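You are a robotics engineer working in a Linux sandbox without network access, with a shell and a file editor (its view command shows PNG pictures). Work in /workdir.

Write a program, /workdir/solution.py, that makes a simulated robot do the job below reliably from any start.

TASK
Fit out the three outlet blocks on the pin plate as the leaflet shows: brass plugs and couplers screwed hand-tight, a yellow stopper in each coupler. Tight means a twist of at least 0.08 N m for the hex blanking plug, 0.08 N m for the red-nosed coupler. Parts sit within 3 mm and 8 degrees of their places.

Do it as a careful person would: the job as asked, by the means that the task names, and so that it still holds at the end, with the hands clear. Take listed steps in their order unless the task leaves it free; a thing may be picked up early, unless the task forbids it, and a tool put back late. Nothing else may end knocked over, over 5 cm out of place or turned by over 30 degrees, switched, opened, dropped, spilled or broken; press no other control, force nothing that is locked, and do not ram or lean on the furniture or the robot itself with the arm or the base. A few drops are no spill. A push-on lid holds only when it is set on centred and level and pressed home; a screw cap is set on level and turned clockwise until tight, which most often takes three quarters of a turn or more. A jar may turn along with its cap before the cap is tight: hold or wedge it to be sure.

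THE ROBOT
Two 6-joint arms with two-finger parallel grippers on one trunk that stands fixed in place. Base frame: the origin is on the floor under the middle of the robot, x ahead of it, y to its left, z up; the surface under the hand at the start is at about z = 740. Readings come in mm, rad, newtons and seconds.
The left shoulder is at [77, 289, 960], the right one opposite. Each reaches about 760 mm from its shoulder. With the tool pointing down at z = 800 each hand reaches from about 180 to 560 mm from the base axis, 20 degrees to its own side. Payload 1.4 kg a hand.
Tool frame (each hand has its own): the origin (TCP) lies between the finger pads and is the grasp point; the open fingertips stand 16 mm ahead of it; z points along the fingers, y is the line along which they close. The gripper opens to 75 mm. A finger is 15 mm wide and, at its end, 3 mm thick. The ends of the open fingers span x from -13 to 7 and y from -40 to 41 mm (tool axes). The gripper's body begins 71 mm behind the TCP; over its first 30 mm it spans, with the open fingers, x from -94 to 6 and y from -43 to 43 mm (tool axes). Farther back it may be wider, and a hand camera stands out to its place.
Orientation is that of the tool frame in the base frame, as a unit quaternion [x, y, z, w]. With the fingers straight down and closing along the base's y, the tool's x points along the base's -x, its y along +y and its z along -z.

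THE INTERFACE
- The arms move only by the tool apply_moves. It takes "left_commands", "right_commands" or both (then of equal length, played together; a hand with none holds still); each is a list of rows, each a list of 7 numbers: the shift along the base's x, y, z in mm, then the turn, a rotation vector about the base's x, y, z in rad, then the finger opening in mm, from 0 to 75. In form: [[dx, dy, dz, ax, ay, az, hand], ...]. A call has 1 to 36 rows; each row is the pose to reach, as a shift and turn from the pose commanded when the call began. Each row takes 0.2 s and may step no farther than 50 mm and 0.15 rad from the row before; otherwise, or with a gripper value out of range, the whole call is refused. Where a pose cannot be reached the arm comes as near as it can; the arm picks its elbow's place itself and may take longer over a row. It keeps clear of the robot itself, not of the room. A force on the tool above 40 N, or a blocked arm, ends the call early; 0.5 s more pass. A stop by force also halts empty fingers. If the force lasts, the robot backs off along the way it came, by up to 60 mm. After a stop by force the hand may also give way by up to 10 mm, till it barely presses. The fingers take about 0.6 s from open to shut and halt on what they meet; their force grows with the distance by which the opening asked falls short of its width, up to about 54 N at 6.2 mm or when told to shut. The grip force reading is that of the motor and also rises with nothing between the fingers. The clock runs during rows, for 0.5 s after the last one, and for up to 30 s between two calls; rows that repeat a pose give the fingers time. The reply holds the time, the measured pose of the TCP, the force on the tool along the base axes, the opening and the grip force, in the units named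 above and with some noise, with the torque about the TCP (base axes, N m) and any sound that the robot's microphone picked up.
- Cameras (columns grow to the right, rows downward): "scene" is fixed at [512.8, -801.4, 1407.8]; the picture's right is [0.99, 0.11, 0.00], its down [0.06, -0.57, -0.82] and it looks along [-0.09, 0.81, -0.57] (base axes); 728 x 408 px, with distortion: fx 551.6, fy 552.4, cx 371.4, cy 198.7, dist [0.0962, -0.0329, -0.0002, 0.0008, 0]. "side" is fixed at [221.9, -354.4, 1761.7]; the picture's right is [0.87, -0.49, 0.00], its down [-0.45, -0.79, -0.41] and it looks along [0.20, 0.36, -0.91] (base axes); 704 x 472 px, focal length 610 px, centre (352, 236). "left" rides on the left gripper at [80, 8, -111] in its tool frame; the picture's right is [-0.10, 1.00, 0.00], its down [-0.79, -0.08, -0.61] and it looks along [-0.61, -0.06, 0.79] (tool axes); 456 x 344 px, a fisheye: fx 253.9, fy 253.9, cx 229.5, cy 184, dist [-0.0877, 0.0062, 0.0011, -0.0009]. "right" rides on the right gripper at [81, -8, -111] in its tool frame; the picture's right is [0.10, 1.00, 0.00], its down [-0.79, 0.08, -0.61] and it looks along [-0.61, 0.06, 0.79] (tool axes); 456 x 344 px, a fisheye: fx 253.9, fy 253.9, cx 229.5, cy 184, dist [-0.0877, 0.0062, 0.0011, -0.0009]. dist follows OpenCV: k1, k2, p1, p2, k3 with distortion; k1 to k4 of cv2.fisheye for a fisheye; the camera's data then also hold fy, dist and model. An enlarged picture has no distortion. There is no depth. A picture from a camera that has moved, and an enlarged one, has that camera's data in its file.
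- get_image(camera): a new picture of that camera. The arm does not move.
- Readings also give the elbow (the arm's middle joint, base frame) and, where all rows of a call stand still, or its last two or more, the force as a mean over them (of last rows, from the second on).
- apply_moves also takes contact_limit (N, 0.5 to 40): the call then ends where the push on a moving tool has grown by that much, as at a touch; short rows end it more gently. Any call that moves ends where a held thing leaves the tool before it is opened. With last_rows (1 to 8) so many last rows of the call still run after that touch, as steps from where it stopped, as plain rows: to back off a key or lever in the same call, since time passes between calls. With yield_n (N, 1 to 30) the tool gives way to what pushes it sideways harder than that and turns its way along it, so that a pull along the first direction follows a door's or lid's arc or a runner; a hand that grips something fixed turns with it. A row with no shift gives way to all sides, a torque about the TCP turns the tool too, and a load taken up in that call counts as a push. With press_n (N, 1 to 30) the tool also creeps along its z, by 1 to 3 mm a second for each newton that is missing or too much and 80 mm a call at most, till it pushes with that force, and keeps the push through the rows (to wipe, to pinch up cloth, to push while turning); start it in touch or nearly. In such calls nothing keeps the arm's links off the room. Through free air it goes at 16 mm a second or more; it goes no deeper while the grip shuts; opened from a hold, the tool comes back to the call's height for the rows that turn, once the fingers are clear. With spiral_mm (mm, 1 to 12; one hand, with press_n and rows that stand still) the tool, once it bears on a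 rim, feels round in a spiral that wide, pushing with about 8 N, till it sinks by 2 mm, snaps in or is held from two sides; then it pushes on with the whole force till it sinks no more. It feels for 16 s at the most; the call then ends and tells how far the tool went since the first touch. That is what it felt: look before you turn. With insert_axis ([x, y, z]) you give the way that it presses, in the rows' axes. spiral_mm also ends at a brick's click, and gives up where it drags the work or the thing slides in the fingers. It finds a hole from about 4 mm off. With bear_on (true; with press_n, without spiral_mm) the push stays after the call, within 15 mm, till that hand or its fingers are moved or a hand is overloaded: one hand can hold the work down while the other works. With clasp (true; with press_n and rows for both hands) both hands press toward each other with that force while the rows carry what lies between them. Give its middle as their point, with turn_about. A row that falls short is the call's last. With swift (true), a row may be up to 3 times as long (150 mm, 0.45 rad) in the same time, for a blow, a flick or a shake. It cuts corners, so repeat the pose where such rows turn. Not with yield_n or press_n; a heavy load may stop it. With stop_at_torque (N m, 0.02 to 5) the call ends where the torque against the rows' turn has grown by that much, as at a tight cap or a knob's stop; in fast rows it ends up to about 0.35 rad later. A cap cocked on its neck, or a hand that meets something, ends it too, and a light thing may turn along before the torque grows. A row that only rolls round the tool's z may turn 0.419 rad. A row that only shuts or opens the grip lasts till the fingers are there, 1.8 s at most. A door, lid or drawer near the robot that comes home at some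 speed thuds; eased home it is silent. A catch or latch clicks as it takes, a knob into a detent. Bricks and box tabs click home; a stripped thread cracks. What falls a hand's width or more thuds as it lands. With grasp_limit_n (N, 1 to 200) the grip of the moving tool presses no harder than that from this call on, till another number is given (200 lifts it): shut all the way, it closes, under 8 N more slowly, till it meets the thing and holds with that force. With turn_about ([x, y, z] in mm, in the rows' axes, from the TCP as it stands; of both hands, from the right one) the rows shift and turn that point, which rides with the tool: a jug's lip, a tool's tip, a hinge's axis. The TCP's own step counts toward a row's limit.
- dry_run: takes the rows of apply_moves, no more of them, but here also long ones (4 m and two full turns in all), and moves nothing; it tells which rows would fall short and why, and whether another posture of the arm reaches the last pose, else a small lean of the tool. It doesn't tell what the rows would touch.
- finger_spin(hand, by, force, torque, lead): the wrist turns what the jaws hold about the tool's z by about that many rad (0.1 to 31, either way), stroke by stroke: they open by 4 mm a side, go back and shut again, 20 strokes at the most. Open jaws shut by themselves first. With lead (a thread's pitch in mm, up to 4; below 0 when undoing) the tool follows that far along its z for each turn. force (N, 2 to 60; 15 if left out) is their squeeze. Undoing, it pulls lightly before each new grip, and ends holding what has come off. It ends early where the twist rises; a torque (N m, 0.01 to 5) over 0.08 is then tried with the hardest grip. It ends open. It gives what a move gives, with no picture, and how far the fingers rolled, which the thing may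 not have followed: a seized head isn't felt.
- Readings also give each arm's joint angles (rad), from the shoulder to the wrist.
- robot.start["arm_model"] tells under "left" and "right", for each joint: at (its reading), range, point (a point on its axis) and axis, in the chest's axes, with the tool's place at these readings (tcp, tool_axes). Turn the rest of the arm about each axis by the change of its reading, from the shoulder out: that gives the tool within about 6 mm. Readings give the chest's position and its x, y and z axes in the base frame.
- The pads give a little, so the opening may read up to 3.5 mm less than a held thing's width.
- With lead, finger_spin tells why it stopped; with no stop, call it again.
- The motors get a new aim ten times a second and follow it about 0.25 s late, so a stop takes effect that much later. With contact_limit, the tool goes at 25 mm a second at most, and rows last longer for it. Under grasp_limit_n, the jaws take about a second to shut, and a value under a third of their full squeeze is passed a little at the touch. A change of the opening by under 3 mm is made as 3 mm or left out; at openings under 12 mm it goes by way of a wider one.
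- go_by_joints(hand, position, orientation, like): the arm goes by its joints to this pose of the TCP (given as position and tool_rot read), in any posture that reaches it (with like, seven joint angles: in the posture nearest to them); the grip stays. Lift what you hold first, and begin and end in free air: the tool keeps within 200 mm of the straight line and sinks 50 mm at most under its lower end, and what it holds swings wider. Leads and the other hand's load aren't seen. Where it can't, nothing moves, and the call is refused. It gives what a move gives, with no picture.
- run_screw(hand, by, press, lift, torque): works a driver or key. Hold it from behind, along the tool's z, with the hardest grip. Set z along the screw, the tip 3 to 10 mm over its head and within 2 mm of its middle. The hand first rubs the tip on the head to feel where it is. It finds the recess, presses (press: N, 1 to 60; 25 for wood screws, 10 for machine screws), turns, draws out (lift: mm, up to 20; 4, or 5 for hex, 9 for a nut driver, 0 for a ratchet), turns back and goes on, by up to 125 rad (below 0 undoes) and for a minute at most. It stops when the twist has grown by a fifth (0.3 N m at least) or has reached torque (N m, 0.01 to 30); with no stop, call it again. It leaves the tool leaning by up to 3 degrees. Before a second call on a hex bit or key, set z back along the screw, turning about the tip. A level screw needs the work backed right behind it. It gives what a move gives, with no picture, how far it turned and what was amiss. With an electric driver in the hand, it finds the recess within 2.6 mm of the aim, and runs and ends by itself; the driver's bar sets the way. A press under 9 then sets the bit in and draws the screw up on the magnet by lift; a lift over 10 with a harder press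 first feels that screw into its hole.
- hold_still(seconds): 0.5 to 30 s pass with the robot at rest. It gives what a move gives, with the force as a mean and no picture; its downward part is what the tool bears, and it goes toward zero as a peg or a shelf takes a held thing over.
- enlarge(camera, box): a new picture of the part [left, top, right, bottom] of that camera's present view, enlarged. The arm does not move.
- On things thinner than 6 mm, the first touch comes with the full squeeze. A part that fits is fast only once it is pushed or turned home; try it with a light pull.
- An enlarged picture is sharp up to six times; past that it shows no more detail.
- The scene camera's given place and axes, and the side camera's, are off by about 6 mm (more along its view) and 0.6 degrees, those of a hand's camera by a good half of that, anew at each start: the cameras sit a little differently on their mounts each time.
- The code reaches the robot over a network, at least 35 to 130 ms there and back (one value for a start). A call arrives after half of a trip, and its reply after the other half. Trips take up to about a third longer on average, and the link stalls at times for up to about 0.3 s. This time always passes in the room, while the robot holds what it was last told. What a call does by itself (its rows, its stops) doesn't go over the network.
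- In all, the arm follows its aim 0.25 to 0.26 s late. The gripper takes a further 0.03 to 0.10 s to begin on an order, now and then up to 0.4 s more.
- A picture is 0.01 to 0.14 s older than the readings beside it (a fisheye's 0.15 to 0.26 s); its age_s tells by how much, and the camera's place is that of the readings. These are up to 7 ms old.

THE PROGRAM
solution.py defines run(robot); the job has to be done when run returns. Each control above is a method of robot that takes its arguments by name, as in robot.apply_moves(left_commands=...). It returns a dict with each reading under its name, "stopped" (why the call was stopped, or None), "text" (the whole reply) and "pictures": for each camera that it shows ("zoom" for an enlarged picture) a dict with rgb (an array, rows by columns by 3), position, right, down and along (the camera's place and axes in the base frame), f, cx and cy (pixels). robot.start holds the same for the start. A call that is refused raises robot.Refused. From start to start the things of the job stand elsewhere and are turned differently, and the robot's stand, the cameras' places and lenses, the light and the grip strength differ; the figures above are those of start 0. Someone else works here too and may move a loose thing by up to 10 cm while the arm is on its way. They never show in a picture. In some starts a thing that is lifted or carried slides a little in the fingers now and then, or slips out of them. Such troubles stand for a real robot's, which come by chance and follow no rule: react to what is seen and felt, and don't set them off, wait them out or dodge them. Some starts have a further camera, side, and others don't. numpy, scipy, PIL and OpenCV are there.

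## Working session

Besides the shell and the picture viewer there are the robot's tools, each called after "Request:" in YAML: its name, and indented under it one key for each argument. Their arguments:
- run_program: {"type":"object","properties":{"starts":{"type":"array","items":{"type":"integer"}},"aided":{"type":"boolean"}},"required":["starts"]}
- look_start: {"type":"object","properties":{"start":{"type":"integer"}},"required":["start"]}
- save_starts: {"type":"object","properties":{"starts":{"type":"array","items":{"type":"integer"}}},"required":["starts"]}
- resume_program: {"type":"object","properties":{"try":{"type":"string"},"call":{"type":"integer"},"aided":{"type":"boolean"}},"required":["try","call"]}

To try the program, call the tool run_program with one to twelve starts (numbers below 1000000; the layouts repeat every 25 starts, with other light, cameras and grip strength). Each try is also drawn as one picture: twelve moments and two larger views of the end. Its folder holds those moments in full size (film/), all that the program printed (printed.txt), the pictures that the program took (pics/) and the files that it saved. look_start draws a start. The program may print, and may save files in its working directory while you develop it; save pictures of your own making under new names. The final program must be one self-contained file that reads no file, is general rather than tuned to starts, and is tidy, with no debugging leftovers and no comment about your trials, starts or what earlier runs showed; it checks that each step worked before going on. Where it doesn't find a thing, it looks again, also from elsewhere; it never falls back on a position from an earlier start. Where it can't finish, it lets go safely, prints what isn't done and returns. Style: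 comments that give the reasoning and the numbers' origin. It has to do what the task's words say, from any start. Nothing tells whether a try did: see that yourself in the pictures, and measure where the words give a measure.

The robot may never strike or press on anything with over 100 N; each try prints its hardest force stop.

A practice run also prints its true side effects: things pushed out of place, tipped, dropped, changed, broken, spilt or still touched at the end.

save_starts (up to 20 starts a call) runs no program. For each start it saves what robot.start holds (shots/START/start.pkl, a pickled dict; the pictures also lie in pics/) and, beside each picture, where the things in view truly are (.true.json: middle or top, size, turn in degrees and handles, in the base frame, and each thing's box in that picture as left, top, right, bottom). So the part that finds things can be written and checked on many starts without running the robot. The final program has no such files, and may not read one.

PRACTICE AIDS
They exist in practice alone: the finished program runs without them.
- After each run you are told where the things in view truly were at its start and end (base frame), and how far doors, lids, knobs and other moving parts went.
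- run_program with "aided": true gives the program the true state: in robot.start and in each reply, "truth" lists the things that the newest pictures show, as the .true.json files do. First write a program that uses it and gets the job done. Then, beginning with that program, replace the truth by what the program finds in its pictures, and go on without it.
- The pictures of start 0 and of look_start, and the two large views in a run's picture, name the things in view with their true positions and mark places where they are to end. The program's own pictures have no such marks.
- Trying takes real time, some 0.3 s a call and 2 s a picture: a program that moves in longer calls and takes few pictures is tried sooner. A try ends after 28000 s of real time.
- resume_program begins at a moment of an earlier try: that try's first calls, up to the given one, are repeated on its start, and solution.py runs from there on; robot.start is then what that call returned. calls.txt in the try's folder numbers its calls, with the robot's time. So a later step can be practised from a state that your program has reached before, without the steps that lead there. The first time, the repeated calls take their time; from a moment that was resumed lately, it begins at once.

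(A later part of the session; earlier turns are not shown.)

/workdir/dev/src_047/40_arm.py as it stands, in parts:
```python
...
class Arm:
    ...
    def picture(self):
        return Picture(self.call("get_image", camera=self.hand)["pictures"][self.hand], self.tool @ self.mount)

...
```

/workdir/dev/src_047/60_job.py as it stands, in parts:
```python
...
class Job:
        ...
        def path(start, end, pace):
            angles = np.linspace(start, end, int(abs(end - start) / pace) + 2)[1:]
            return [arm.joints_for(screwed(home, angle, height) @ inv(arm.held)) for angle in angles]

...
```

Request:
run_program:
  starts: [1012,1013,1014,1015,1016,1017,1018,1019,1020,1021,1022,1023]

```text
start 1012: the program ran to its end; ended at 1763 s after 995 calls; force stops 0; side effects: none; picture: runs/047_start1012/film.png
truly, at the start (base frame, mm): twin-port outlet block middle [468.0, 135.0, 765.0], turned 0.0 degrees; yellow dust stopper middle [277.0, -176.0, 761.0], turned 20.0 degrees; twin-port outlet block middle [468.0, 222.0, 765.0], turned 0.0 degrees; yellow dust stopper middle [250.0, -239.0, 761.0], turned 119.0 degrees; twin-port outlet block middle [345.0, 197.0, 765.0], turned 173.0 degrees; yellow dust stopper middle [310.0, -350.0, 761.0], turned -90.0 degrees; hex blanking plug middle [555.0, -260.0, 752.0], turned -106.0 degrees; red-nosed coupler middle [572.0, -209.0, 750.0], turned 148.0 degrees; hex blanking plug middle [523.0, -204.0, 763.0], turned 102.0 degrees; red-nosed coupler middle [557.0, -307.0, 757.0], turned 49.0 degrees; hex blanking plug middle [495.0, -410.0, 751.0], turned -33.0 degrees; red-nosed coupler middle [544.0, -409.0, 756.0], turned -176.0 degrees; outlet parts board middle [395.0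, -65.0, 749.0], turned -90.0 degrees; pin plate middle [437.0, -65.0, 762.0], turned -90.0 degrees
truly, at the end (base frame, mm): twin-port outlet block middle [433.0, -64.0, 776.0], turned -1.0 degrees; yellow dust stopper middle [464.0, -150.0, 833.0], turned -60.0 degrees; twin-port outlet block middle [432.0, 21.0, 776.0], turned 0.0 degrees; yellow dust stopper middle [465.0, -65.0, 833.0], turned 29.0 degrees; twin-port outlet block middle [433.0, -149.0, 776.0], turned -1.0 degrees; yellow dust stopper middle [464.0, 21.0, 833.0], turned -24.0 degrees; hex blanking plug middle [424.0, -149.0, 792.0], turned 76.0 degrees; red-nosed coupler middle [464.0, -150.0, 807.0], turned 106.0 degrees; hex blanking plug middle [425.0, -64.0, 792.0], turned -107.0 degrees; red-nosed coupler middle [465.0, -65.0, 807.0], turned 4.0 degrees; hex blanking plug middle [424.0, 21.0, 792.0], turned 135.0 degrees; red-nosed coupler middle [464.0, 21.0, 807.0], turned -163.0 degrees

start 1013: the program ran to its end; ended at 5502 s after 4064 calls; force stops 0; side effects: none; picture: runs/047_start1013/film.png
truly, at the start (base frame, mm): twin-port outlet block middle [468.0, 285.0, 765.0], turned 0.0 degrees; yellow dust stopper middle [267.0, -139.0, 761.0], turned 140.0 degrees; twin-port outlet block middle [468.0, 372.0, 765.0], turned 0.0 degrees; yellow dust stopper middle [339.0, -26.0, 761.0], turned -134.0 degrees; twin-port outlet block middle [261.0, 388.0, 765.0], turned 36.0 degrees; yellow dust stopper middle [310.0, -200.0, 761.0], turned -90.0 degrees; hex blanking plug middle [575.0, -158.0, 751.0], turned 162.0 degrees; red-nosed coupler middle [572.0, -68.0, 749.0], turned -123.0 degrees; hex blanking plug middle [541.0, 60.0, 763.0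], turned 171.0 degrees; red-nosed coupler middle [533.0, -156.0, 762.0], turned 169.0 degrees; hex blanking plug middle [208.0, -233.0, 751.0], turned 122.0 degrees; red-nosed coupler middle [477.0, -279.0, 749.0], turned 88.0 degrees; outlet parts board middle [395.0, 85.0, 749.0], turned -90.0 degrees; pin plate middle [437.0, 85.0, 762.0], turned -90.0 degrees; outlet block leaflet middle [734.0, 19.0, 873.0], turned -94.0 degrees
truly, at the end (base frame, mm): twin-port outlet block middle [434.0, 170.0, 776.0], turned -1.0 degrees; yellow dust stopper middle [465.0, 170.0, 833.0], turned -137.0 degrees; twin-port outlet block middle [434.0, 85.0, 776.0], turned -1.0 degrees; yellow dust stopper middle [465.0, 85.0, 833.0], turned -38.0 degrees; twin-port outlet block middle [289.0, 110.0, 765.0], turned 57.0 degrees; yellow dust stopper middle [310.0, -200.0, 761.0], turned -90.0 degrees; hex blanking plug middle [612.0, -164.0, 749.0], turned -75.0 degrees; red-nosed coupler middle [465.0, 85.0, 807.0], turned 90.0 degrees; hex blanking plug middle [425.0, 170.0, 792.0], turned -136.0 degrees; red-nosed coupler middle [307.0, 137.0, 800.0], turned 17.0 degrees; hex blanking plug middle [425.0, 85.0, 792.0], turned 44.0 degrees; red-nosed coupler middle [465.0, 170.0, 807.0], turned 93.0 degrees
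ug of the right outlet: the fingers have no proper hold of the plug.
With the plug of the right outlet: the arm stopped: stopped in row 1 (right hand): the held thing left the tool; the commanded pose is now the measured one.
With the plug of the right outlet: the fingers have no proper hold of the plug.
With the plug of the right outlet: no plug is to be found.
With the plug of the right outlet: no plug is to be found.
With the plug of the right outlet: no plug is to be found.
With the plug of the right outlet: no plug is to be found.
With the plug of the right outlet: no plug is to be found.
With the plug of the right outlet: no plug is to be found.
With the coupler of the middle outlet: the fingers have no proper hold of the coupler.
With the coupler of the middle outlet: the fingers have no proper hold of the coupler.
With the coupler of the middle outlet: the arm stopped: stopped in row 1 (right hand): the held thing left the tool; the commanded pose is now the measured one.
With the coupler of the middle outlet: the fingers have no proper hold of the coupler.
With the coupler of the middle outlet: the fingers have no proper hold of the coupler.
With the coupler of the middle outlet: the fingers have no proper hold of the coupler.
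With the coupler of the right outlet: the fingers have no proper hold of the coupler.
With the coupler of the right outlet: the fingers have no proper hold of the coupler.
With the coupler of the right outlet: the fingers have no proper hold of the coupler.
With the coupler of the right outlet: the fingers have no proper hold of the coupler.
With the coupler of the right outlet: it did not go in.
With the coupler of the right outlet: its place is not to be seen.
With the coupler of the middle outlet: the fingers have no proper hold of the coupler.
With the coupler of the middle outlet: the fingers have no proper hold of the coupler.
With the coupler of the middle outlet: the fingers have no proper hold of the coupler.
With the coupler of the right outlet: no coupler is to be found.
With the coupler of the right outlet: no coupler is to be found.
With the coupler of the right outlet: no coupler is to be found.
With the coupler of the right outlet: no coupler is to be found.
With the coupler of the right outlet: no coupler is to be found.
With the coupler of the right outlet: no coupler is to be found.
Not done: the plug of the right outlet.
Not done: the coupler of the right outlet.
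Not done: the stopper of the right outlet.

start 1014: the program ran to its end; ended at 1816 s after 937 calls; force stops 0; side effects: none; picture: runs/047_start1014/film.png
truly, at the start (base frame, mm): twin-port outlet block middle [518.0, 285.0, 765.0], turned 0.0 degrees; yellow dust stopper middle [401.0, 7.0, 761.0], turned 36.0 degrees; twin-port outlet block middle [518.0, 372.0, 765.0], turned 0.0 degrees; yellow dust stopper middle [297.0, -120.0, 761.0], turned -81.0 degrees; twin-port outlet block middle [327.0, 31.0, 765.0], turned 103.0 degrees; yellow dust stopper middle [360.0, -200.0, 761.0], turned -90.0 degrees; hex blanking plug middle [572.0, 31.0, 763.0], turned 30.0 degrees; red-nosed coupler middle [624.0, -154.0, 750.0], turned -143.0 degrees; hex blanking plug middle [607.0, -64.0, 751.0], turned -112.0 degrees; red-nosed coupler middle [580.0, -126.0, 762.0], turned -19.0 degrees; hex blanking plug middle [283.0, -194.0, 751.0], turned -38.0 degrees; red-nosed coupler middle [444.0, -201.0, 777.0], turned -113.0 degrees; outlet parts board middle [445.0, 85.0, 749.0], turned -90.0 degrees; pin plate middle [487.0, 85.0, 762.0], turned -90.0 degrees
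truly, at the end (base frame, mm): twin-port outlet block middle [484.0, 85.0, 776.0], turned -1.0 degrees; yellow dust stopper middle [515.0, 85.0, 833.0], turned 34.0 degrees; twin-port outlet block middle [483.0, 170.0, 776.0], turned -1.0 degrees; yellow dust stopper middle [514.0, 170.0, 833.0], turned -40.0 degrees; twin-port outlet block middle [483.0, 1.0, 776.0], turned 0.0 degrees; yellow dust stopper middle [515.0, 1.0, 833.0], turned -62.0 degrees; hex blanking plug middle [475.0, 170.0, 792.0], turned 60.0 degrees; red-nosed coupler middle [515.0, 1.0, 807.0], turned -28.0 degrees; hex blanking plug middle [475.0, 1.0, 792.0], turned -60.0 degrees; red-nosed coupler middle [515.0, 85.0, 807.0], turned 117.0 degrees; hex blanking plug middle [475.0, 85.0, 792.0], turned -180.0 degrees; red-nosed coupler middle [515.0, 170.0, 807.0], turned -63.0 degrees

start 1015: the program ran to its end; ended at 1812 s after 936 calls; force stops 0; side effects: none; picture: runs/047_start1015/film.png
truly, at the start (base frame, mm): twin-port outlet block middle [468.0, 235.0, 765.0], turned 0.0 degrees; yellow dust stopper middle [271.0, -101.0, 761.0], turned 146.0 degrees; twin-port outlet block middle [468.0, 322.0, 765.0], turned 0.0 degrees; yellow dust stopper middle [310.0, -195.0, 761.0], turned -90.0 degrees; twin-port outlet block middle [306.0, 222.0, 765.0], turned 109.0 degrees; yellow dust stopper middle [310.0, -250.0, 761.0], turned -90.0 degrees; hex blanking plug middle [571.0, -77.0, 751.0], turned 176.0 degrees; red-nosed coupler middle [570.0, -4.0, 750.0], turned 140.0 degrees; hex blanking plug middle [395.0, -195.0, 763.0], turned -90.0 degrees; red-nosed coupler middle [576.0, -219.0, 750.0], turned -116.0 degrees; hex blanking plug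 middle [462.0, -288.0, 763.0], turned -87.0 degrees; red-nosed coupler middle [553.0, -312.0, 749.0], turned -67.0 degrees; outlet parts board middle [395.0, 35.0, 749.0], turned -90.0 degrees; pin plate middle [437.0, 35.0, 762.0], turned -90.0 degrees
truly, at the end (base frame, mm): twin-port outlet block middle [433.0, 120.0, 776.0], turned -1.0 degrees; yellow dust stopper middle [465.0, 120.0, 833.0], turned -156.0 degrees; twin-port outlet block middle [433.0, 36.0, 776.0], turned 0.0 degrees; yellow dust stopper middle [465.0, 36.0, 833.0], turned -91.0 degrees; twin-port outlet block middle [434.0, -50.0, 776.0], turned -1.0 degrees; yellow dust stopper middle [466.0, -50.0, 833.0], turned 17.0 degrees; hex blanking plug middle [426.0, -50.0, 792.0], turned -92.0 degrees; red-nosed coupler middle [466.0, -50.0, 807.0], turned 166.0 degrees; hex blanking plug middle [425.0, 120.0, 792.0], turned -16.0 degrees; red-nosed coupler middle [465.0, 120.0, 807.0], turned 3.0 degrees; hex blanking plug middle [425.0, 36.0, 792.0], turned 15.0 degrees; red-nosed coupler middle [465.0, 36.0, 807.0], turned -49.0 degrees

start 1016: the program ran to its end; ended at 1721 s after 928 calls; force stops 0; side effects: none; picture: runs/047_start1016/film.png
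truly, at the start (base frame, mm): twin-port outlet block middle [418.0, 185.0, 765.0], turned 0.0 degrees; yellow dust stopper middle [175.0, -199.0, 749.0], turned 101.0 degrees; twin-port outlet block middle [418.0, 272.0, 765.0], turned 0.0 degrees; yellow dust stopper middle [266.0, -82.0, 761.0], turned 31.0 degrees; twin-port outlet block middle [190.0, 152.0, 764.0], turned 104.0 degrees; yellow dust stopper middle [260.0, -300.0, 761.0], turned -90.0 degrees; hex blanking plug middle [512.0, -144.0, 751.0], turned 123.0 degrees; red-nosed coupler middle [525.0, -61.0, 749.0], turned 16.0 degrees; hex blanking plug middle [345.0, -245.0, 763.0], turned -90.0 degrees; red-nosed coupler middle [482.0, -273.0, 762.0], turned -19.0 degrees; hex blanking plug middle [181.0, -352.0, 749.0], turned 96.0 degrees; red-nosed coupler middle [430.0, -300.0, 777.0], turned -90.0 degrees; outlet parts board middle [345.0, -15.0, 749.0], turned -90.0 degrees; pin plate middle [387.0, -15.0, 762.0], turned -90.0 degrees; outlet block leaflet middle [672.0, -36.0, 873.0], turned -90.0 degrees
truly, at the end (base frame, mm): twin-port outlet block middle [383.0, -15.0, 776.0], turned -1.0 degrees; yellow dust stopper middle [415.0, -101.0, 833.0], turned -17.0 degrees; twin-port outlet block middle [383.0, 70.0, 776.0], turned -1.0 degrees; yellow dust stopper middle [414.0, 70.0, 833.0], turned 80.0 degrees; twin-port outlet block middle [383.0, -100.0, 776.0], turned -1.0 degrees; yellow dust stopper middle [414.0, -16.0, 833.0], turned 45.0 degrees; hex blanking plug middle [374.0, -15.0, 792.0], turned -92.0 degrees; red-nosed coupler middle [415.0, -100.0, 807.0], turned 94.0 degrees; hex blanking plug middle [375.0, 71.0, 792.0], turned -46.0 degrees; red-nosed coupler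 middle [414.0, -15.0, 807.0], turned -118.0 degrees; hex blanking plug middle [375.0, -99.0, 792.0], turned -33.0 degrees; red-nosed coupler middle [415.0, 70.0, 807.0], turned -7.0 degrees

start 1017: the program ran to its end; ended at 1940 s after 1058 calls; force stops 0; side effects: none; picture: runs/047_start1017/film.png
truly, at the start (base frame, mm): twin-port outlet block middle [468.0, 135.0, 765.0], turned 0.0 degrees; yellow dust stopper middle [212.0, -156.0, 749.0], turned 87.0 degrees; twin-port outlet block middle [468.0, 222.0, 765.0], turned 0.0 degrees; yellow dust stopper middle [317.0, -173.0, 761.0], turned -3.0 degrees; twin-port outlet block middle [254.0, 89.0, 765.0], turned 0.0 degrees; yellow dust stopper middle [310.0, -350.0, 761.0], turned -90.0 degrees; hex blanking plug middle [556.0, -126.0, 751.0], turned 3.0 degrees; red-nosed coupler middle [519.0, -176.0, 762.0], turned -126.0 degrees; hex blanking plug middle [580.0, -248.0, 751.0], turned 70.0 degrees; red-nosed coupler middle [534.0, -259.0, 761.0], turned 145.0 degrees; hex blanking plug middle [271.0, -82.0, 763.0], turned -118.0 degrees; red-nosed coupler middle [204.0, -296.0, 749.0], turned 154.0 degrees; outlet parts board middle [395.0, -65.0, 749.0], turned -90.0 degrees; pin plate middle [437.0, -65.0, 762.0], turned -90.0 degrees
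truly, at the end (base frame, mm): twin-port outlet block middle [433.0, 20.0, 776.0], turned 0.0 degrees; yellow dust stopper middle [465.0, -151.0, 833.0], turned -90.0 degrees; twin-port outlet block middle [434.0, -150.0, 776.0], turned -1.0 degrees; yellow dust stopper middle [464.0, 20.0, 833.0], turned 31.0 degrees; twin-port outlet block middle [433.0, -65.0, 776.0], turned -1.0 degrees; yellow dust stopper middle [465.0, -66.0, 833.0], turned 13.0 degrees; hex blanking plug middle [425.0, -150.0, 792.0], turned 120.0 degrees; red-nosed coupler middle [464.0, 21.0, 807.0], turned 106.0 degrees; hex blanking plug middle [425.0, -65.0, 792.0], turned -164.0 degrees; red-nosed coupler middle [465.0, -66.0, 807.0], turned -124.0 degrees; hex blanking plug middle [424.0, 20.0, 792.0], turned -15.0 degrees; red-nosed coupler middle [465.0, -151.0, 807.0], turned 80.0 degrees

start 1018: the program ran to its end; ended at 1980 s after 1092 calls; force stops 0; side effects: none; picture: runs/047_start1018/film.png
truly, at the start (base frame, mm): twin-port outlet block middle [518.0, 285.0, 765.0], turned 0.0 degrees; yellow dust stopper middle [338.0, -1.0, 761.0], turned -63.0 degrees; twin-port outlet block middle [518.0, 372.0, 765.0], turned 0.0 degrees; yellow dust stopper middle [257.0, -120.0, 749.0], turned -91.0 degrees; twin-port outlet block middle [302.0, 304.0, 765.0], turned -149.0 degrees; yellow dust stopper middle [360.0, -200.0, 761.0], turned -90.0 degrees; hex blanking plug middle [445.0, -90.0, 763.0], turned -90.0 degrees; red-nosed coupler middle [630.0, 16.0, 750.0], turned -56.0 degrees; hex blanking plug middle [570.0, -122.0, 763.0], turned -76.0 degrees; red-nosed coupler middle [573.0, 73.0, 762.0], turned -118.0 degrees; hex blanking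 plug middle [558.0, -265.0, 749.0], turned -3.0 degrees; red-nosed coupler middle [605.0, -201.0, 758.0], turned 79.0 degrees; outlet parts board middle [445.0, 85.0, 749.0], turned -90.0 degrees; pin plate middle [487.0, 85.0, 762.0], turned -90.0 degrees
truly, at the end (base frame, mm): twin-port outlet block middle [483.0, 170.0, 776.0], turned -1.0 degrees; yellow dust stopper middle [514.0, 170.0, 833.0], turned 2.0 degrees; twin-port outlet block middle [482.0, 86.0, 776.0], turned 0.0 degrees; yellow dust stopper middle [514.0, -1.0, 833.0], turned -166.0 degrees; twin-port outlet block middle [483.0, 0.0, 776.0], turned -1.0 degrees; yellow dust stopper middle [514.0, 86.0, 833.0], turned -113.0 degrees; hex blanking plug middle [475.0, 171.0, 792.0], turned -2.0 degrees; red-nosed coupler middle [514.0, 86.0, 807.0], turned -65.0 degrees; hex blanking plug middle [474.0, 86.0, 792.0], turned -61.0 degrees; red-nosed coupler middle [514.0, 0.0, 807.0], turned 27.0 degrees; hex blanking plug middle [474.0, 0.0, 792.0], turned 134.0 degrees; red-nosed coupler middle [515.0, 170.0, 807.0], turned 88.0 degrees
With the block of the left outlet: a block is no longer where it was.

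start 1019: the program ran to its end; ended at 1676 s after 1036 calls; force stops 0; side effects: none; picture: runs/047_start1019/film.png
truly, at the start (base frame, mm): twin-port outlet block middle [418.0, 235.0, 765.0], turned 0.0 degrees; yellow dust stopper middle [211.0, -195.0, 761.0], turned 180.0 degrees; twin-port outlet block middle [418.0, 322.0, 765.0], turned 0.0 degrees; yellow dust stopper middle [209.0, -41.0, 761.0], turned -149.0 degrees; twin-port outlet block middle [216.0, 49.0, 765.0], turned -2.0 degrees; yellow dust stopper middle [260.0, -250.0, 761.0], turned -90.0 degrees; hex blanking plug middle [520.0, -32.0, 751.0], turned 52.0 degrees; red-nosed coupler middle [471.0, -76.0, 762.0], turned -62.0 degrees; hex blanking plug middle [525.0, -193.0, 751.0], turned -77.0 degrees; red-nosed coupler middle [476.0, -129.0, 761.0], turned 165.0 degrees; hex blanking plug middle [450.0, -305.0, 751.0], turned 147.0 degrees; red-nosed coupler middle [182.0, -261.0, 757.0], turned -53.0 degrees; pin plate middle [387.0, 35.0, 762.0], turned -90.0 degrees; outlet parts board middle [345.0, 35.0, 749.0], turned -90.0 degrees; outlet block leaflet middle [664.0, -9.0, 873.0], turned -94.0 degrees
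truly, at the end (base frame, mm): twin-port outlet block middle [383.0, -50.0, 776.0], turned -1.0 degrees; yellow dust stopper middle [415.0, 120.0, 833.0], turned 144.0 degrees; twin-port outlet block middle [383.0, 35.0, 776.0], turned -1.0 degrees; yellow dust stopper middle [209.0, -41.0, 761.0], turned -149.0 degrees; twin-port outlet block middle [383.0, 120.0, 776.0], turned -1.0 degrees; yellow dust stopper middle [414.0, 34.0, 833.0], turned -126.0 degrees; hex blanking plug middle [375.0, 120.0, 792.0], turned 104.0 degrees; red-nosed coupler middle [415.0, 120.0, 807.0], turned 165.0 degrees; hex blanking plug middle [375.0, -50.0, 792.0], turned 29.0 degrees; red-nosed coupler middle [415.0, 34.0, 807.0], turned 169.0 degrees; hex blanking plug middle [375.0, 35.0, 792.0], turned -167.0 degrees; red-nosed coupler middle [162.0, -231.0, 749.0], turned 2.0 degrees
With the block of the left outlet: a coupler is no longer where it was.
With the coupler of the right outlet: a coupler seems to leave no room for the fingers.
With the coupler of the right outlet: a coupler seems to leave no room for the fingers.
With the coupler of the right outlet: a coupler seems to leave no room for the fingers.
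With the coupler of the right outlet: a coupler seems to leave no room for the fingers.
With the coupler of the right outlet: a coupler seems to leave no room for the fingers.
With the coupler of the right outlet: a coupler seems to leave no room for the fingers.
With the coupler of the right outlet: a coupler seems to leave no room for the fingers.
With the coupler of the right outlet: a coupler seems to leave no room for the fingers.
With the coupler of the right outlet: a coupler seems to leave no room for the fingers.
With the coupler of the right outlet: a coupler seems to leave no room for the fingers.
With the coupler of the right outlet: a coupler seems to leave no room for the fingers.
With the coupler of the right outlet: a coupler seems to leave no room for the fingers.
Not done: the coupler of the right outlet.
Not done: the stopper of the right outlet.

start 1020: the program ran to its end; ended at 1643 s after 887 calls; force stops 0; side effects: none; picture: runs/047_start1020/film.png
truly, at the start (base frame, mm): twin-port outlet block middle [418.0, 235.0, 765.0], turned 0.0 degrees; yellow dust stopper middle [215.0, -128.0, 761.0], turned 147.0 degrees; twin-port outlet block middle [418.0, 322.0, 765.0], turned 0.0 degrees; yellow dust stopper middle [252.0, -51.0, 761.0], turned -115.0 degrees; twin-port outlet block middle [221.0, 66.0, 765.0], turned -151.0 degrees; yellow dust stopper middle [260.0, -250.0, 761.0], turned -90.0 degrees; hex blanking plug middle [505.0, -133.0, 751.0], turned -116.0 degrees; red-nosed coupler middle [530.0, -222.0, 750.0], turned -161.0 degrees; hex blanking plug middle [529.0, -69.0, 751.0], turned 139.0 degrees; red-nosed coupler middle [521.0, 2.0, 750.0], turned 35.0 degrees; hex blanking plug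 middle [275.0, -284.0, 763.0], turned 9.0 degrees; red-nosed coupler middle [209.0, -233.0, 762.0], turned -11.0 degrees; pin plate middle [387.0, 35.0, 762.0], turned -90.0 degrees; outlet parts board middle [345.0, 35.0, 749.0], turned -90.0 degrees; outlet block leaflet middle [685.0, 26.0, 873.0], turned -90.0 degrees
truly, at the end (base frame, mm): twin-port outlet block middle [383.0, 35.0, 776.0], turned -1.0 degrees; yellow dust stopper middle [415.0, -51.0, 833.0], turned 81.0 degrees; twin-port outlet block middle [384.0, 120.0, 776.0], turned -1.0 degrees; yellow dust stopper middle [415.0, 120.0, 833.0], turned -6.0 degrees; twin-port outlet block middle [383.0, -50.0, 776.0], turned -1.0 degrees; yellow dust stopper middle [414.0, 34.0, 833.0], turned -134.0 degrees; hex blanking plug middle [375.0, -50.0, 792.0], turned 13.0 degrees; red-nosed coupler middle [415.0, 120.0, 807.0], turned -51.0 degrees; hex blanking plug middle [375.0, 35.0, 792.0], turned -152.0 degrees; red-nosed coupler middle [415.0, -51.0, 807.0], turned 159.0 degrees; hex blanking plug middle [375.0, 120.0, 792.0], turned -151.0 degrees; red-nosed coupler middle [415.0, 34.0, 807.0], turned 163.0 degrees

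start 1021: the program ran to its end; ended at 1606 s after 898 calls; force stops 0; side effects: none; picture: runs/047_start1021/film.png
truly, at the start (base frame, mm): twin-port outlet block middle [468.0, 135.0, 765.0], turned 0.0 degrees; yellow dust stopper middle [272.0, -229.0, 761.0], turned 24.0 degrees; twin-port outlet block middle [468.0, 222.0, 765.0], turned 0.0 degrees; yellow dust stopper middle [226.0, -288.0, 749.0], turned -13.0 degrees; twin-port outlet block middle [283.0, 25.0, 765.0], turned 178.0 degrees; yellow dust stopper middle [310.0, -350.0, 761.0], turned -90.0 degrees; hex blanking plug middle [570.0, -115.0, 751.0], turned -89.0 degrees; red-nosed coupler middle [564.0, -63.0, 755.0], turned -106.0 degrees; hex blanking plug middle [395.0, -295.0, 763.0], turned -90.0 degrees; red-nosed coupler middle [560.0, -154.0, 750.0], turned -5.0 degrees; hex blanking plug middle [264.0, -340.0, 763.0], turned -59.0 degrees; red-nosed coupler middle [498.0, -389.0, 761.0], turned 87.0 degrees; outlet parts board middle [395.0, -65.0, 749.0], turned -90.0 degrees; pin plate middle [437.0, -65.0, 762.0], turned -90.0 degrees; outlet block leaflet middle [717.0, -164.0, 873.0], turned -90.0 degrees
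truly, at the end (base frame, mm): twin-port outlet block middle [433.0, 20.0, 776.0], turned -1.0 degrees; yellow dust stopper middle [465.0, -65.0, 833.0], turned -163.0 degrees; twin-port outlet block middle [433.0, -65.0, 776.0], turned -1.0 degrees; yellow dust stopper middle [464.0, -150.0, 833.0], turned 113.0 degrees; twin-port outlet block middle [433.0, -150.0, 776.0], turned -1.0 degrees; yellow dust stopper middle [464.0, 19.0, 833.0], turned -116.0 degrees; hex blanking plug middle [425.0, -149.0, 792.0], turned -46.0 degrees; red-nosed coupler middle [465.0, 20.0, 807.0], turned 46.0 degrees; hex blanking plug middle [425.0, 20.0, 792.0], turned 15.0 degrees; red-nosed coupler middle [465.0, -150.0, 807.0], turned -178.0 degrees; hex blanking plug middle [425.0, -64.0, 792.0], turned 74.0 degrees; red-nosed coupler middle [465.0, -65.0, 807.0], turned -122.0 degrees

start 1022: the program ran to its end; ended at 1879 s after 958 calls; force stops 0; side effects: none; picture: runs/047_start1022/film.png
truly, at the start (base frame, mm): twin-port outlet block middle [418.0, 235.0, 765.0], turned 0.0 degrees; yellow dust stopper middle [217.0, -173.0, 761.0], turned -93.0 degrees; twin-port outlet block middle [418.0, 322.0, 765.0], turned 0.0 degrees; yellow dust stopper middle [291.0, -24.0, 761.0], turned -149.0 degrees; twin-port outlet block middle [224.0, 146.0, 765.0], turned -80.0 degrees; yellow dust stopper middle [260.0, -250.0, 761.0], turned -90.0 degrees; hex blanking plug middle [547.0, -111.0, 751.0], turned -42.0 degrees; red-nosed coupler middle [488.0, -35.0, 761.0], turned 156.0 degrees; hex blanking plug middle [517.0, -163.0, 751.0], turned -149.0 degrees; red-nosed coupler middle [470.0, -158.0, 762.0], turned 176.0 degrees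; hex blanking plug middle [280.0, -287.0, 763.0], turned -9.0 degrees; red-nosed coupler middle [456.0, -323.0, 749.0], turned -89.0 degrees; pin plate middle [387.0, 35.0, 762.0], turned -90.0 degrees; outlet parts board middle [345.0, 35.0, 749.0], turned -90.0 degrees; outlet block leaflet middle [685.0, 37.0, 873.0], turned -88.0 degrees
truly, at the end (base frame, mm): twin-port outlet block middle [383.0, 121.0, 776.0], turned -1.0 degrees; yellow dust stopper middle [414.0, -50.0, 833.0], turned 25.0 degrees; twin-port outlet block middle [383.0, 35.0, 776.0], turned -1.0 degrees; yellow dust stopper middle [415.0, 120.0, 833.0], turned -77.0 degrees; twin-port outlet block middle [383.0, -50.0, 776.0], turned -1.0 degrees; yellow dust stopper middle [414.0, 35.0, 833.0], turned -141.0 degrees; hex blanking plug middle [374.0, -49.0, 792.0], turned 75.0 degrees; red-nosed coupler middle [414.0, -50.0, 807.0], turned -146.0 degrees; hex blanking plug middle [375.0, 121.0, 792.0], turned -47.0 degrees; red-nosed coupler middle [414.0, 35.0, 807.0], turned -161.0 degrees; hex blanking plug middle [374.0, 36.0, 792.0], turned 134.0 degrees; red-nosed coupler middle [415.0, 120.0, 807.0], turned -18.0 degrees

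start 1023: the program ran to its end; ended at 3415 s after 2224 calls; force stops 0; side effects: none; picture: runs/047_start1023/film.png
truly, at the start (base frame, mm): twin-port outlet block middle [468.0, 285.0, 765.0], turned 0.0 degrees; yellow dust stopper middle [229.0, -73.0, 749.0], turned 54.0 degrees; twin-port outlet block middle [468.0, 372.0, 765.0], turned 0.0 degrees; yellow dust stopper middle [275.0, 19.0, 761.0], turned 90.0 degrees; twin-port outlet block middle [303.0, 227.0, 765.0], turned -80.0 degrees; yellow dust stopper middle [310.0, -200.0, 761.0], turned -90.0 degrees; hex blanking plug middle [533.0, -177.0, 763.0], turned 61.0 degrees; red-nosed coupler middle [563.0, 64.0, 755.0], turned 56.0 degrees; hex blanking plug middle [561.0, -121.0, 751.0], turned -98.0 degrees; red-nosed coupler middle [539.0, -47.0, 761.0], turned 146.0 degrees; hex blanking plug middle [395.0, -200.0, 763.0], turned -90.0 degrees; red-nosed coupler middle [526.0, 118.0, 761.0], turned 56.0 degrees; outlet parts board middle [395.0, 85.0, 749.0], turned -90.0 degrees; pin plate middle [437.0, 85.0, 762.0], turned -90.0 degrees
truly, at the end (base frame, mm): twin-port outlet block middle [433.0, 0.0, 776.0], turned -1.0 degrees; yellow dust stopper middle [464.0, 1.0, 852.0], turned -74.0 degrees; twin-port outlet block middle [320.0, 150.0, 765.0], turned 35.0 degrees; yellow dust stopper middle [464.0, 170.0, 833.0], turned 141.0 degrees; twin-port outlet block middle [433.0, 170.0, 776.0], turned -1.0 degrees; yellow dust stopper middle [465.0, -1.0, 833.0], turned -20.0 degrees; hex blanking plug middle [313.0, 145.0, 785.0], turned 29.0 degrees; red-nosed coupler middle [394.0, 330.0, 777.0], turned 39.0 degrees; hex blanking plug middle [425.0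, 0.0, 793.0], turned -27.0 degrees; red-nosed coupler middle [465.0, -1.0, 807.0], turned -77.0 degrees; hex blanking plug middle [425.0, 170.0, 792.0], turned -1.0 degrees; red-nosed coupler middle [465.0, 170.0, 807.0], turned 64.0 degrees
With the plug of the middle outlet: it did not go in.
With the plug of the middle outlet: a plug is no longer where it was.
With the plug of the middle outlet: its place is not to be seen.
With the plug of the middle outlet: its place is not to be seen.
With the plug of the middle outlet: its place is not to be seen.
With the plug of the middle outlet: its place is not to be seen.
With the plug of the middle outlet: no plug is to be found.
With the plug of the middle outlet: no plug is to be found.
With the plug of the middle outlet: no plug is to be found.
With the plug of the middle outlet: no plug is to be found.
With the plug of the middle outlet: no plug is to be found.
With the plug of the middle outlet: no plug is to be found.
With the coupler of the middle outlet: its place is not to be seen.
With the coupler of the middle outlet: its place is not to be seen.
With the coupler of the middle outlet: its place is not to be seen.
With the coupler of the middle outlet: its place is not to be seen.
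With the coupler of the middle outlet: its place is not to be seen.
With the coupler of the middle outlet: its place is not to be seen.
With the coupler of the middle outlet: its place is not to be seen.
With the coupler of the middle outlet: its place is not to be seen.
With the coupler of the middle outlet: its place is not to be seen.
With the coupler of the middle outlet: its place is not to be seen.
With the coupler of the middle outlet: its place is not to be seen.
With the coupler of the middle outlet: its place is not to be seen.
With the stopper of the right outlet: the fingers have no proper hold of the stopper.
With the stopper of the right outlet: the arm stopped: stopped in row 4 (right hand): the held thing left the tool; the commanded pose is now the measured one.
With the stopper of the right outlet: it did not go in.
With the stopper of the right outlet: it did not go in.
With the stopper of the right outlet: it did not go in.
Not done: the plug of the middle outlet.
Not done: the coupler of the middle outlet.
Not done: the stopper of the middle outlet.
```

```bash
cd /workdir; head -20 runs/047_start1013/printed.txt | cut -c1-200; ls runs/047_start1013/pics | wc -l; ls runs/047_start1023/pics | wc -l; ls runs/047_start1019/pics | wc -l
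```

```text
With the block of the left outlet: the fingers have no proper hold of the coupler.
With the plug of the middle outlet: the fingers have no proper hold of the plug.
With the plug of the middle outlet: the fingers have no proper hold of the plug.
With the plug of the middle outlet: the fingers have no proper hold of the plug.
With the plug of the middle outlet: the fingers have no proper hold of the plug.
With the plug of the middle outlet: the fingers have no proper hold of the plug.
With the plug of the middle outlet: the fingers have no proper hold of the plug.
With the plug of the right outlet: the fingers have no proper hold of the plug.
With the plug of the right outlet: the fingers have no proper hold of the plug.
With the plug of the right outlet: the fingers have no proper hold of the plug.
With the plug of the right outlet: the fingers have no proper hold of the plug.
With the plug of the right outlet: the arm stopped: stopped in row 1 (right hand): the held thing left the tool; the commanded pose is now the measured one.
With the plug of the right outlet: the fingers have no proper hold of the plug.
With the plug of the right outlet: no plug is to be found.
With the plug of the right outlet: no plug is to be found.
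With the plug of the right outlet: no plug is to be found.
With the plug of the right outlet: no plug is to be found.
With the plug of the right outlet: no plug is to be found.
With the plug of the right outlet: no plug is to be found.
With the coupler of the middle outlet: the fingers have no proper hold of the coupler.
5352
2456
980
```

View /workdir/runs/047_start1023/film.png

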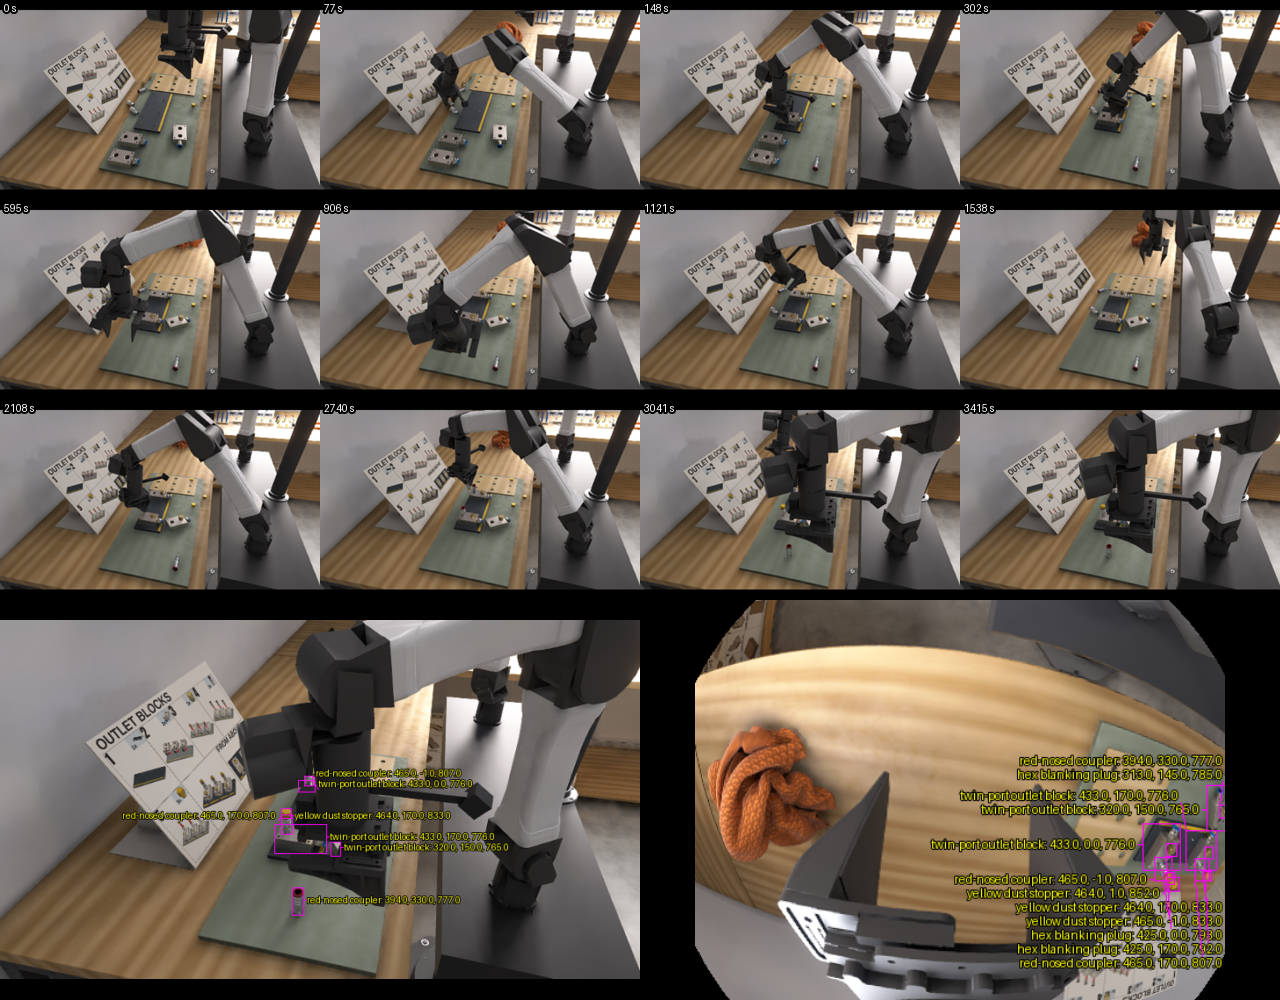

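```bash
cd /workdir && cat > /tmp/sheet.py <<'E'
"""sheet.py run t0 t1 [zoom|wide|all] [step]"""
import sys,glob,os,cv2,numpy as np
run,a,b=sys.argv[1],float(sys.argv[2]),float(sys.argv[3]); pat=sys.argv[4] if len(sys.argv)>4 else 'zoom'; step=int(sys.argv[5]) if len(sys.argv)>5 else 1
calls=[(int(l.split()[0]),float(l.split()[1])) for l in open(run+'/calls.txt') if l.split()[3] in('enlarge','get_image')]
fs=sorted((int(os.path.basename(f).split('_')[0]),f) for f in glob.glob(run+'/pics/*.png'))
fs=[x for x in fs if x[0]>0]
print(len(fs),len(calls))
S=[(n,f,c,t) for (n,f),(c,t) in zip(fs,calls) if a<=t<=b and (pat=='all' or ('zoom' in f)==(pat=='zoom'))][::step]
print(len(S)); S=S[:35]; N=7 if len(S)>20 else 5 if len(S)>12 else 4; W=1540//N
ims=[]
for n,f,c,t in S:
    im=cv2.imread(f); h,w=im.shape[:2]; s=W/max(h,w); im=cv2.resize(im,None,fx=s,fy=s,interpolation=cv2.INTER_AREA)
    o=np.zeros((W,W,3),np.uint8); o[:im.shape[0],:im.shape[1]]=im[:W,:W]
    cv2.putText(o,'p%d c%d %ds'%(n,c,t),(2,12),0,0.45,(255,255,0),1); ims.append(o)
while len(ims)%N: ims.append(np.zeros((W,W,3),np.uint8))
cv2.imwrite('/tmp/sheet.png',np.vstack([np.hstack(ims[i:i+N]) for i in range(0,len(ims),N)]))
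E
cp /tmp/sheet.py dev/sheet.py; python3 dev/sheet.py runs/047_start1023 420 560
```

```text
1224 1224
34
```

View /tmp/sheet.png

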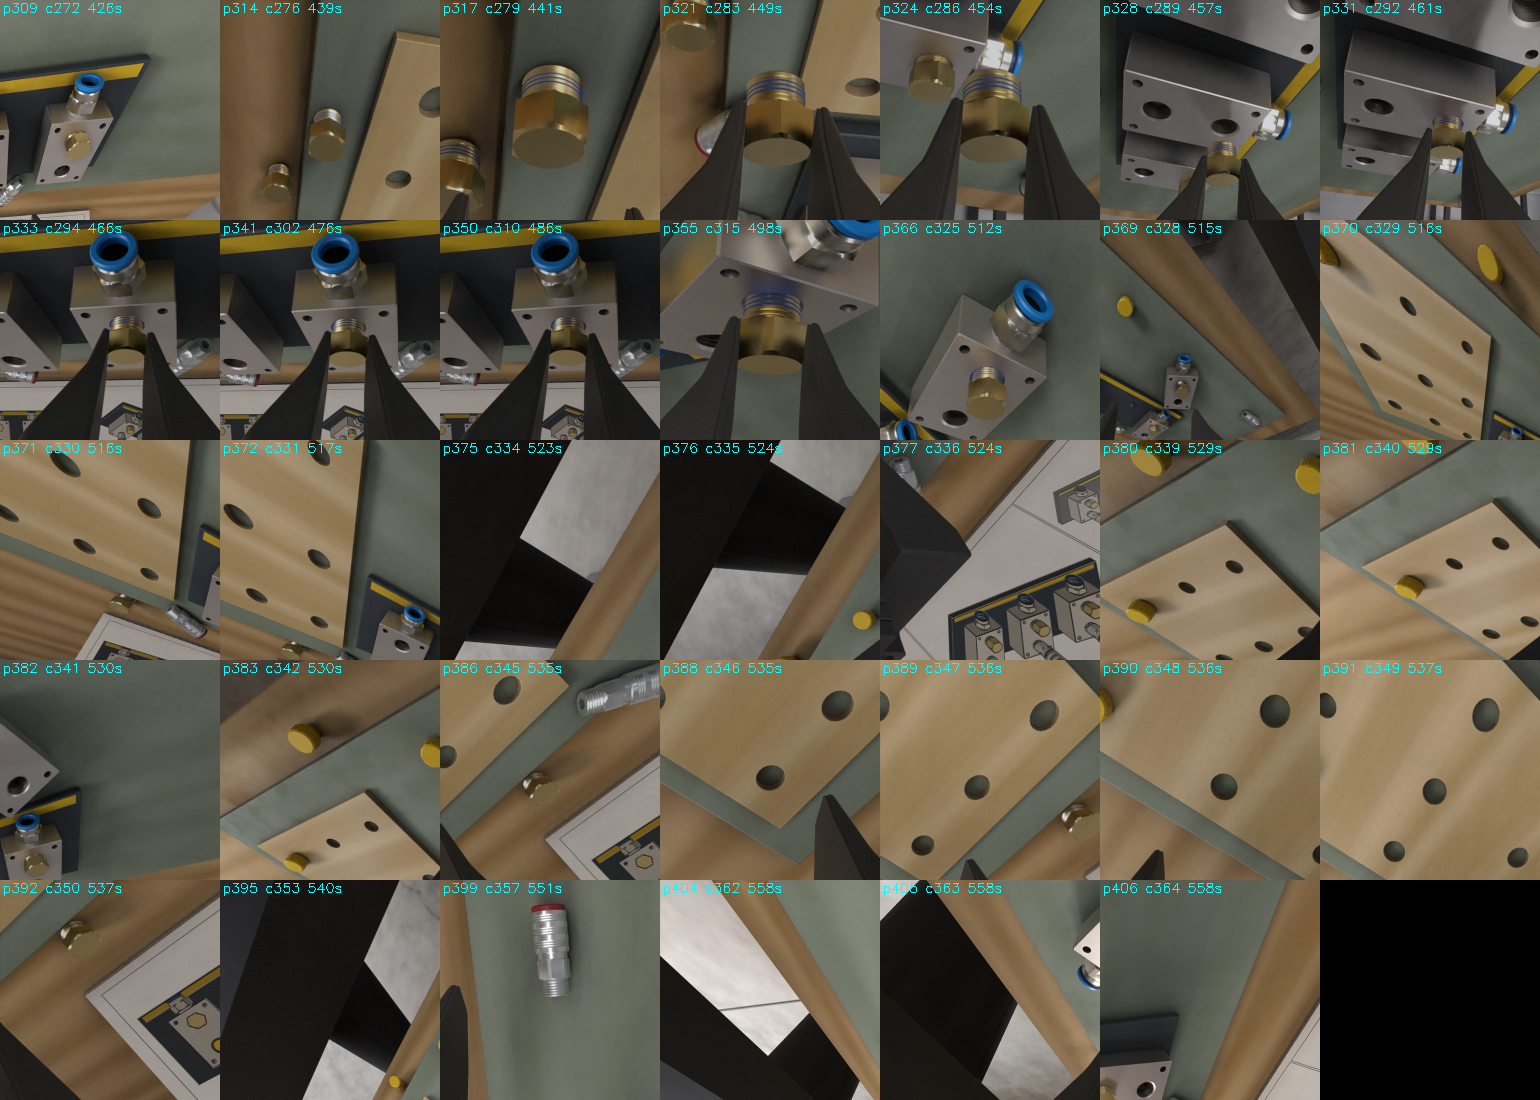

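View /workdir/runs/047_start1013/film.png

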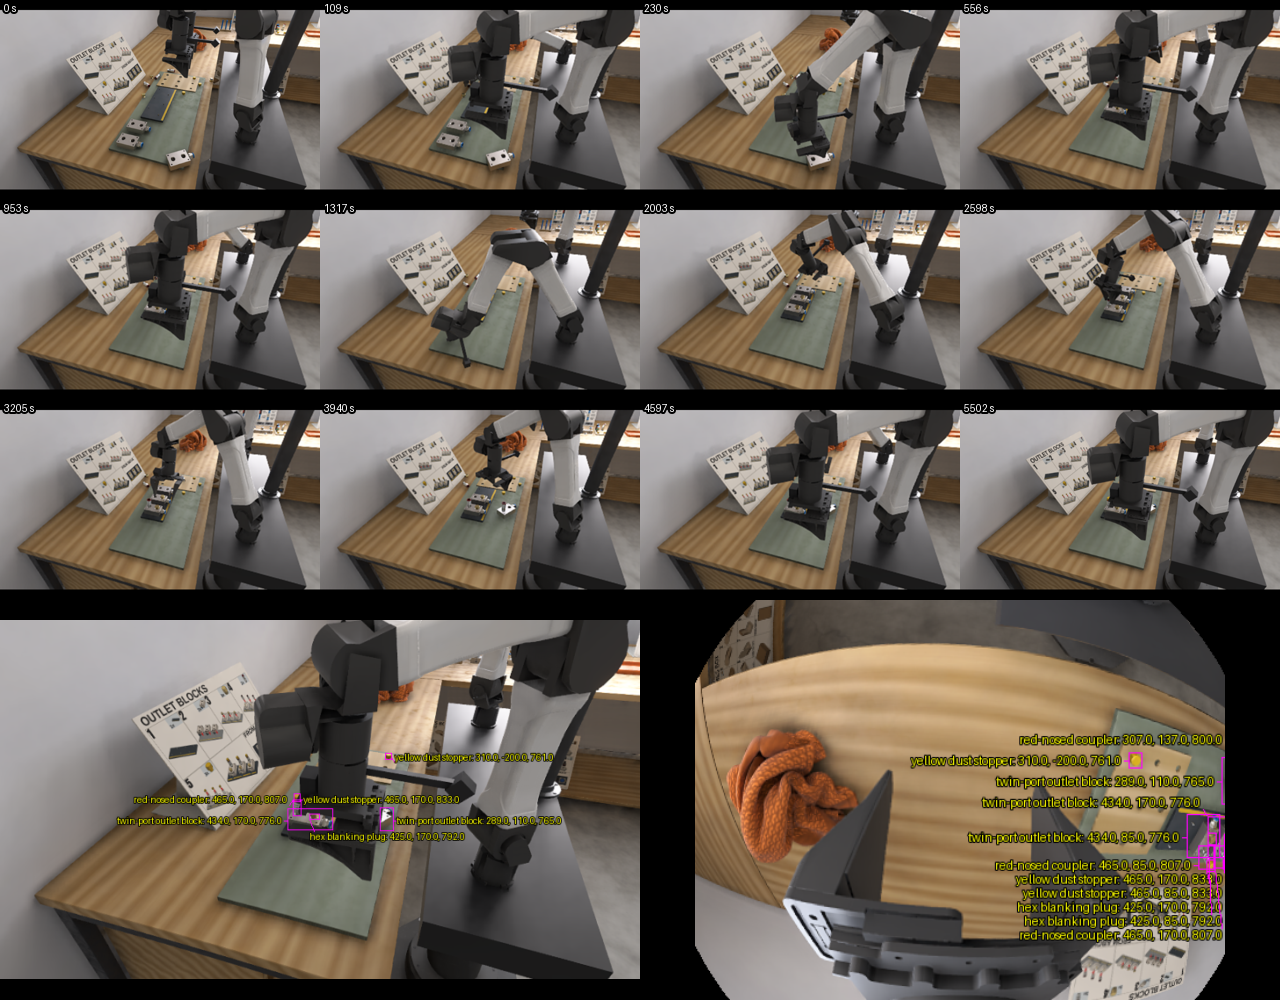

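```bash
cd /workdir && awk '$2<330' runs/047_start1013/calls.txt | awk '{printf "%s:%d:%s ", $1,$2,substr($4,1,1)}' | cut -c1-3500; python3 dev/sheet.py runs/047_start1013 60 150 all
```

```text
1:4:a 2:5:a 3:5:g 4:5:e 5:5:g 6:9:a 7:13:a 8:13:g 9:13:e 10:13:g 11:16:a 12:16:g 13:16:e 14:16:e 15:17:e 16:17:e 17:18:e 18:19:e 19:19:e 20:20:e 21:21:e 22:21:e 23:22:e 24:22:e 25:25:a 26:25:g 27:25:e 28:25:e 29:26:e 30:27:e 31:27:e 32:27:e 33:28:e 34:28:e 35:33:a 36:33:g 37:33:e 38:34:e 39:34:e 40:34:e 41:35:e 42:37:a 43:37:g 44:37:e 45:38:e 46:41:a 47:41:g 48:41:e 49:42:e 50:42:e 51:48:a 52:53:a 53:53:g 54:53:e 55:54:e 56:54:e 57:54:e 58:56:a 59:56:g 60:57:e 61:57:e 62:57:e 63:60:a 64:60:g 65:60:e 66:61:e 67:61:e 68:69:a 69:70:a 70:70:g 71:70:e 72:70:e 73:71:e 74:71:e 75:72:e 76:72:e 77:73:e 78:77:a 79:77:g 80:77:e 81:78:e 82:78:e 83:84:a 84:84:g 85:84:e 86:84:e 87:85:e 88:85:e 89:89:a 90:89:g 91:98:a 92:103:a 93:104:g 94:104:e 95:106:a 96:106:g 97:107:e 98:109:a 99:110:a 100:111:a 101:112:a 102:115:a 103:117:a 104:120:a 105:120:g 106:120:e 107:121:e 108:121:e 109:122:e 110:122:e 111:122:e 112:125:a 113:126:g 114:126:e 115:126:e 116:127:e 117:127:e 118:130:a 119:130:g 120:130:e 121:130:e 122:131:e 123:131:e 124:132:e 125:132:e 126:133:e 127:133:e 128:134:e 129:138:a 130:138:g 131:138:e 132:139:e 133:139:e 134:139:e 135:149:a 136:153:a 137:153:g 138:153:e 139:156:a 140:156:g 141:156:e 142:159:a 143:160:a 144:163:a 145:163:e 146:166:a 147:166:g 148:166:e 149:169:a 150:169:g 151:169:e 152:169:g 153:171:a 154:173:a 155:173:e 156:173:g 157:174:a 158:176:a 159:176:e 160:176:g 161:178:a 162:178:e 163:178:g 164:179:a 165:180:a 166:183:a 167:185:a 168:187:a 169:187:g 170:187:e 171:191:a 172:191:g 173:191:e 174:194:a 175:194:g 176:194:e 177:197:a 178:198:a 179:201:a 180:201:e 181:206:a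 182:206:g 183:206:e 184:209:a 185:209:g 186:209:e 187:209:g 188:211:a 189:213:a 190:213:e 191:213:g 192:214:a 193:214:e 194:215:g 195:216:a 196:217:a 197:220:a 198:221:a 199:224:a 200:224:g 201:224:e 202:229:a 203:229:g 204:229:e 205:232:a 206:232:g 207:232:e 208:234:a 209:236:a 210:239:a 211:239:e 212:242:a 213:242:g 214:242:e 215:245:a 216:245:g 217:247:a 218:248:a 219:250:a 220:251:a 221:254:a 222:255:a 223:255:g 224:255:e 225:258:a 226:258:g 227:258:e 228:260:a 229:260:g 230:260:e 231:263:a 232:264:a 233:268:a 234:268:e 235:273:a 236:273:g 237:273:e 238:276:a 239:276:g 240:276:e 241:276:g 242:278:a 243:280:a 244:280:e 245:280:g 246:282:a 247:282:e 248:282:g 249:283:a 250:284:a 251:287:a 252:289:a 253:291:a 254:291:g 255:291:e 256:296:a 257:296:g 258:296:e 259:299:a 260:299:g 261:299:e 262:301:a 263:303:a 264:306:a 265:306:e 266:311:a 267:311:g 268:311:e 269:314:a 270:314:g 271:314:e 272:316:a 273:318:a 274:318:e 275:322:a 276:323:a 277:324:a 278:328:a 
2672 2672
53
```

```bash
cd /workdir && python3 - <<'E'
import glob,os,cv2,numpy as np
run='runs/047_start1013'
calls=[(int(l.split()[0]),float(l.split()[1])) for l in open(run+'/calls.txt') if l.split()[3] in('enlarge','get_image')]
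fs=[x for x in sorted((int(os.path.basename(f).split('_')[0]),f) for f in glob.glob(run+'/pics/*.png')) if x[0]>0]
F={c:f for (n,f),(c,t) in zip(fs,calls)}
ims=[]
for c in (3,4,8,9,93,94,96,97):
    print(c,F[c]); im=cv2.imread(F[c]); s=390/max(im.shape[:2]); im=cv2.resize(im,None,fx=s,fy=s); o=np.zeros((390,390,3),np.uint8); o[:im.shape[0],:im.shape[1]]=im[:390,:390]; ims.append(o)
cv2.imwrite('/tmp/sheet.png',np.vstack([np.hstack(ims[:4]),np.hstack(ims[4:])]))
E
```

```text
3 runs/047_start1013/pics/004_left.png
4 runs/047_start1013/pics/005_zoom.png
8 runs/047_start1013/pics/010_right.png
9 runs/047_start1013/pics/011_zoom.png
93 runs/047_start1013/pics/108_right.png
94 runs/047_start1013/pics/109_zoom.png
96 runs/047_start1013/pics/111_right.png
97 runs/047_start1013/pics/112_zoom.png
```

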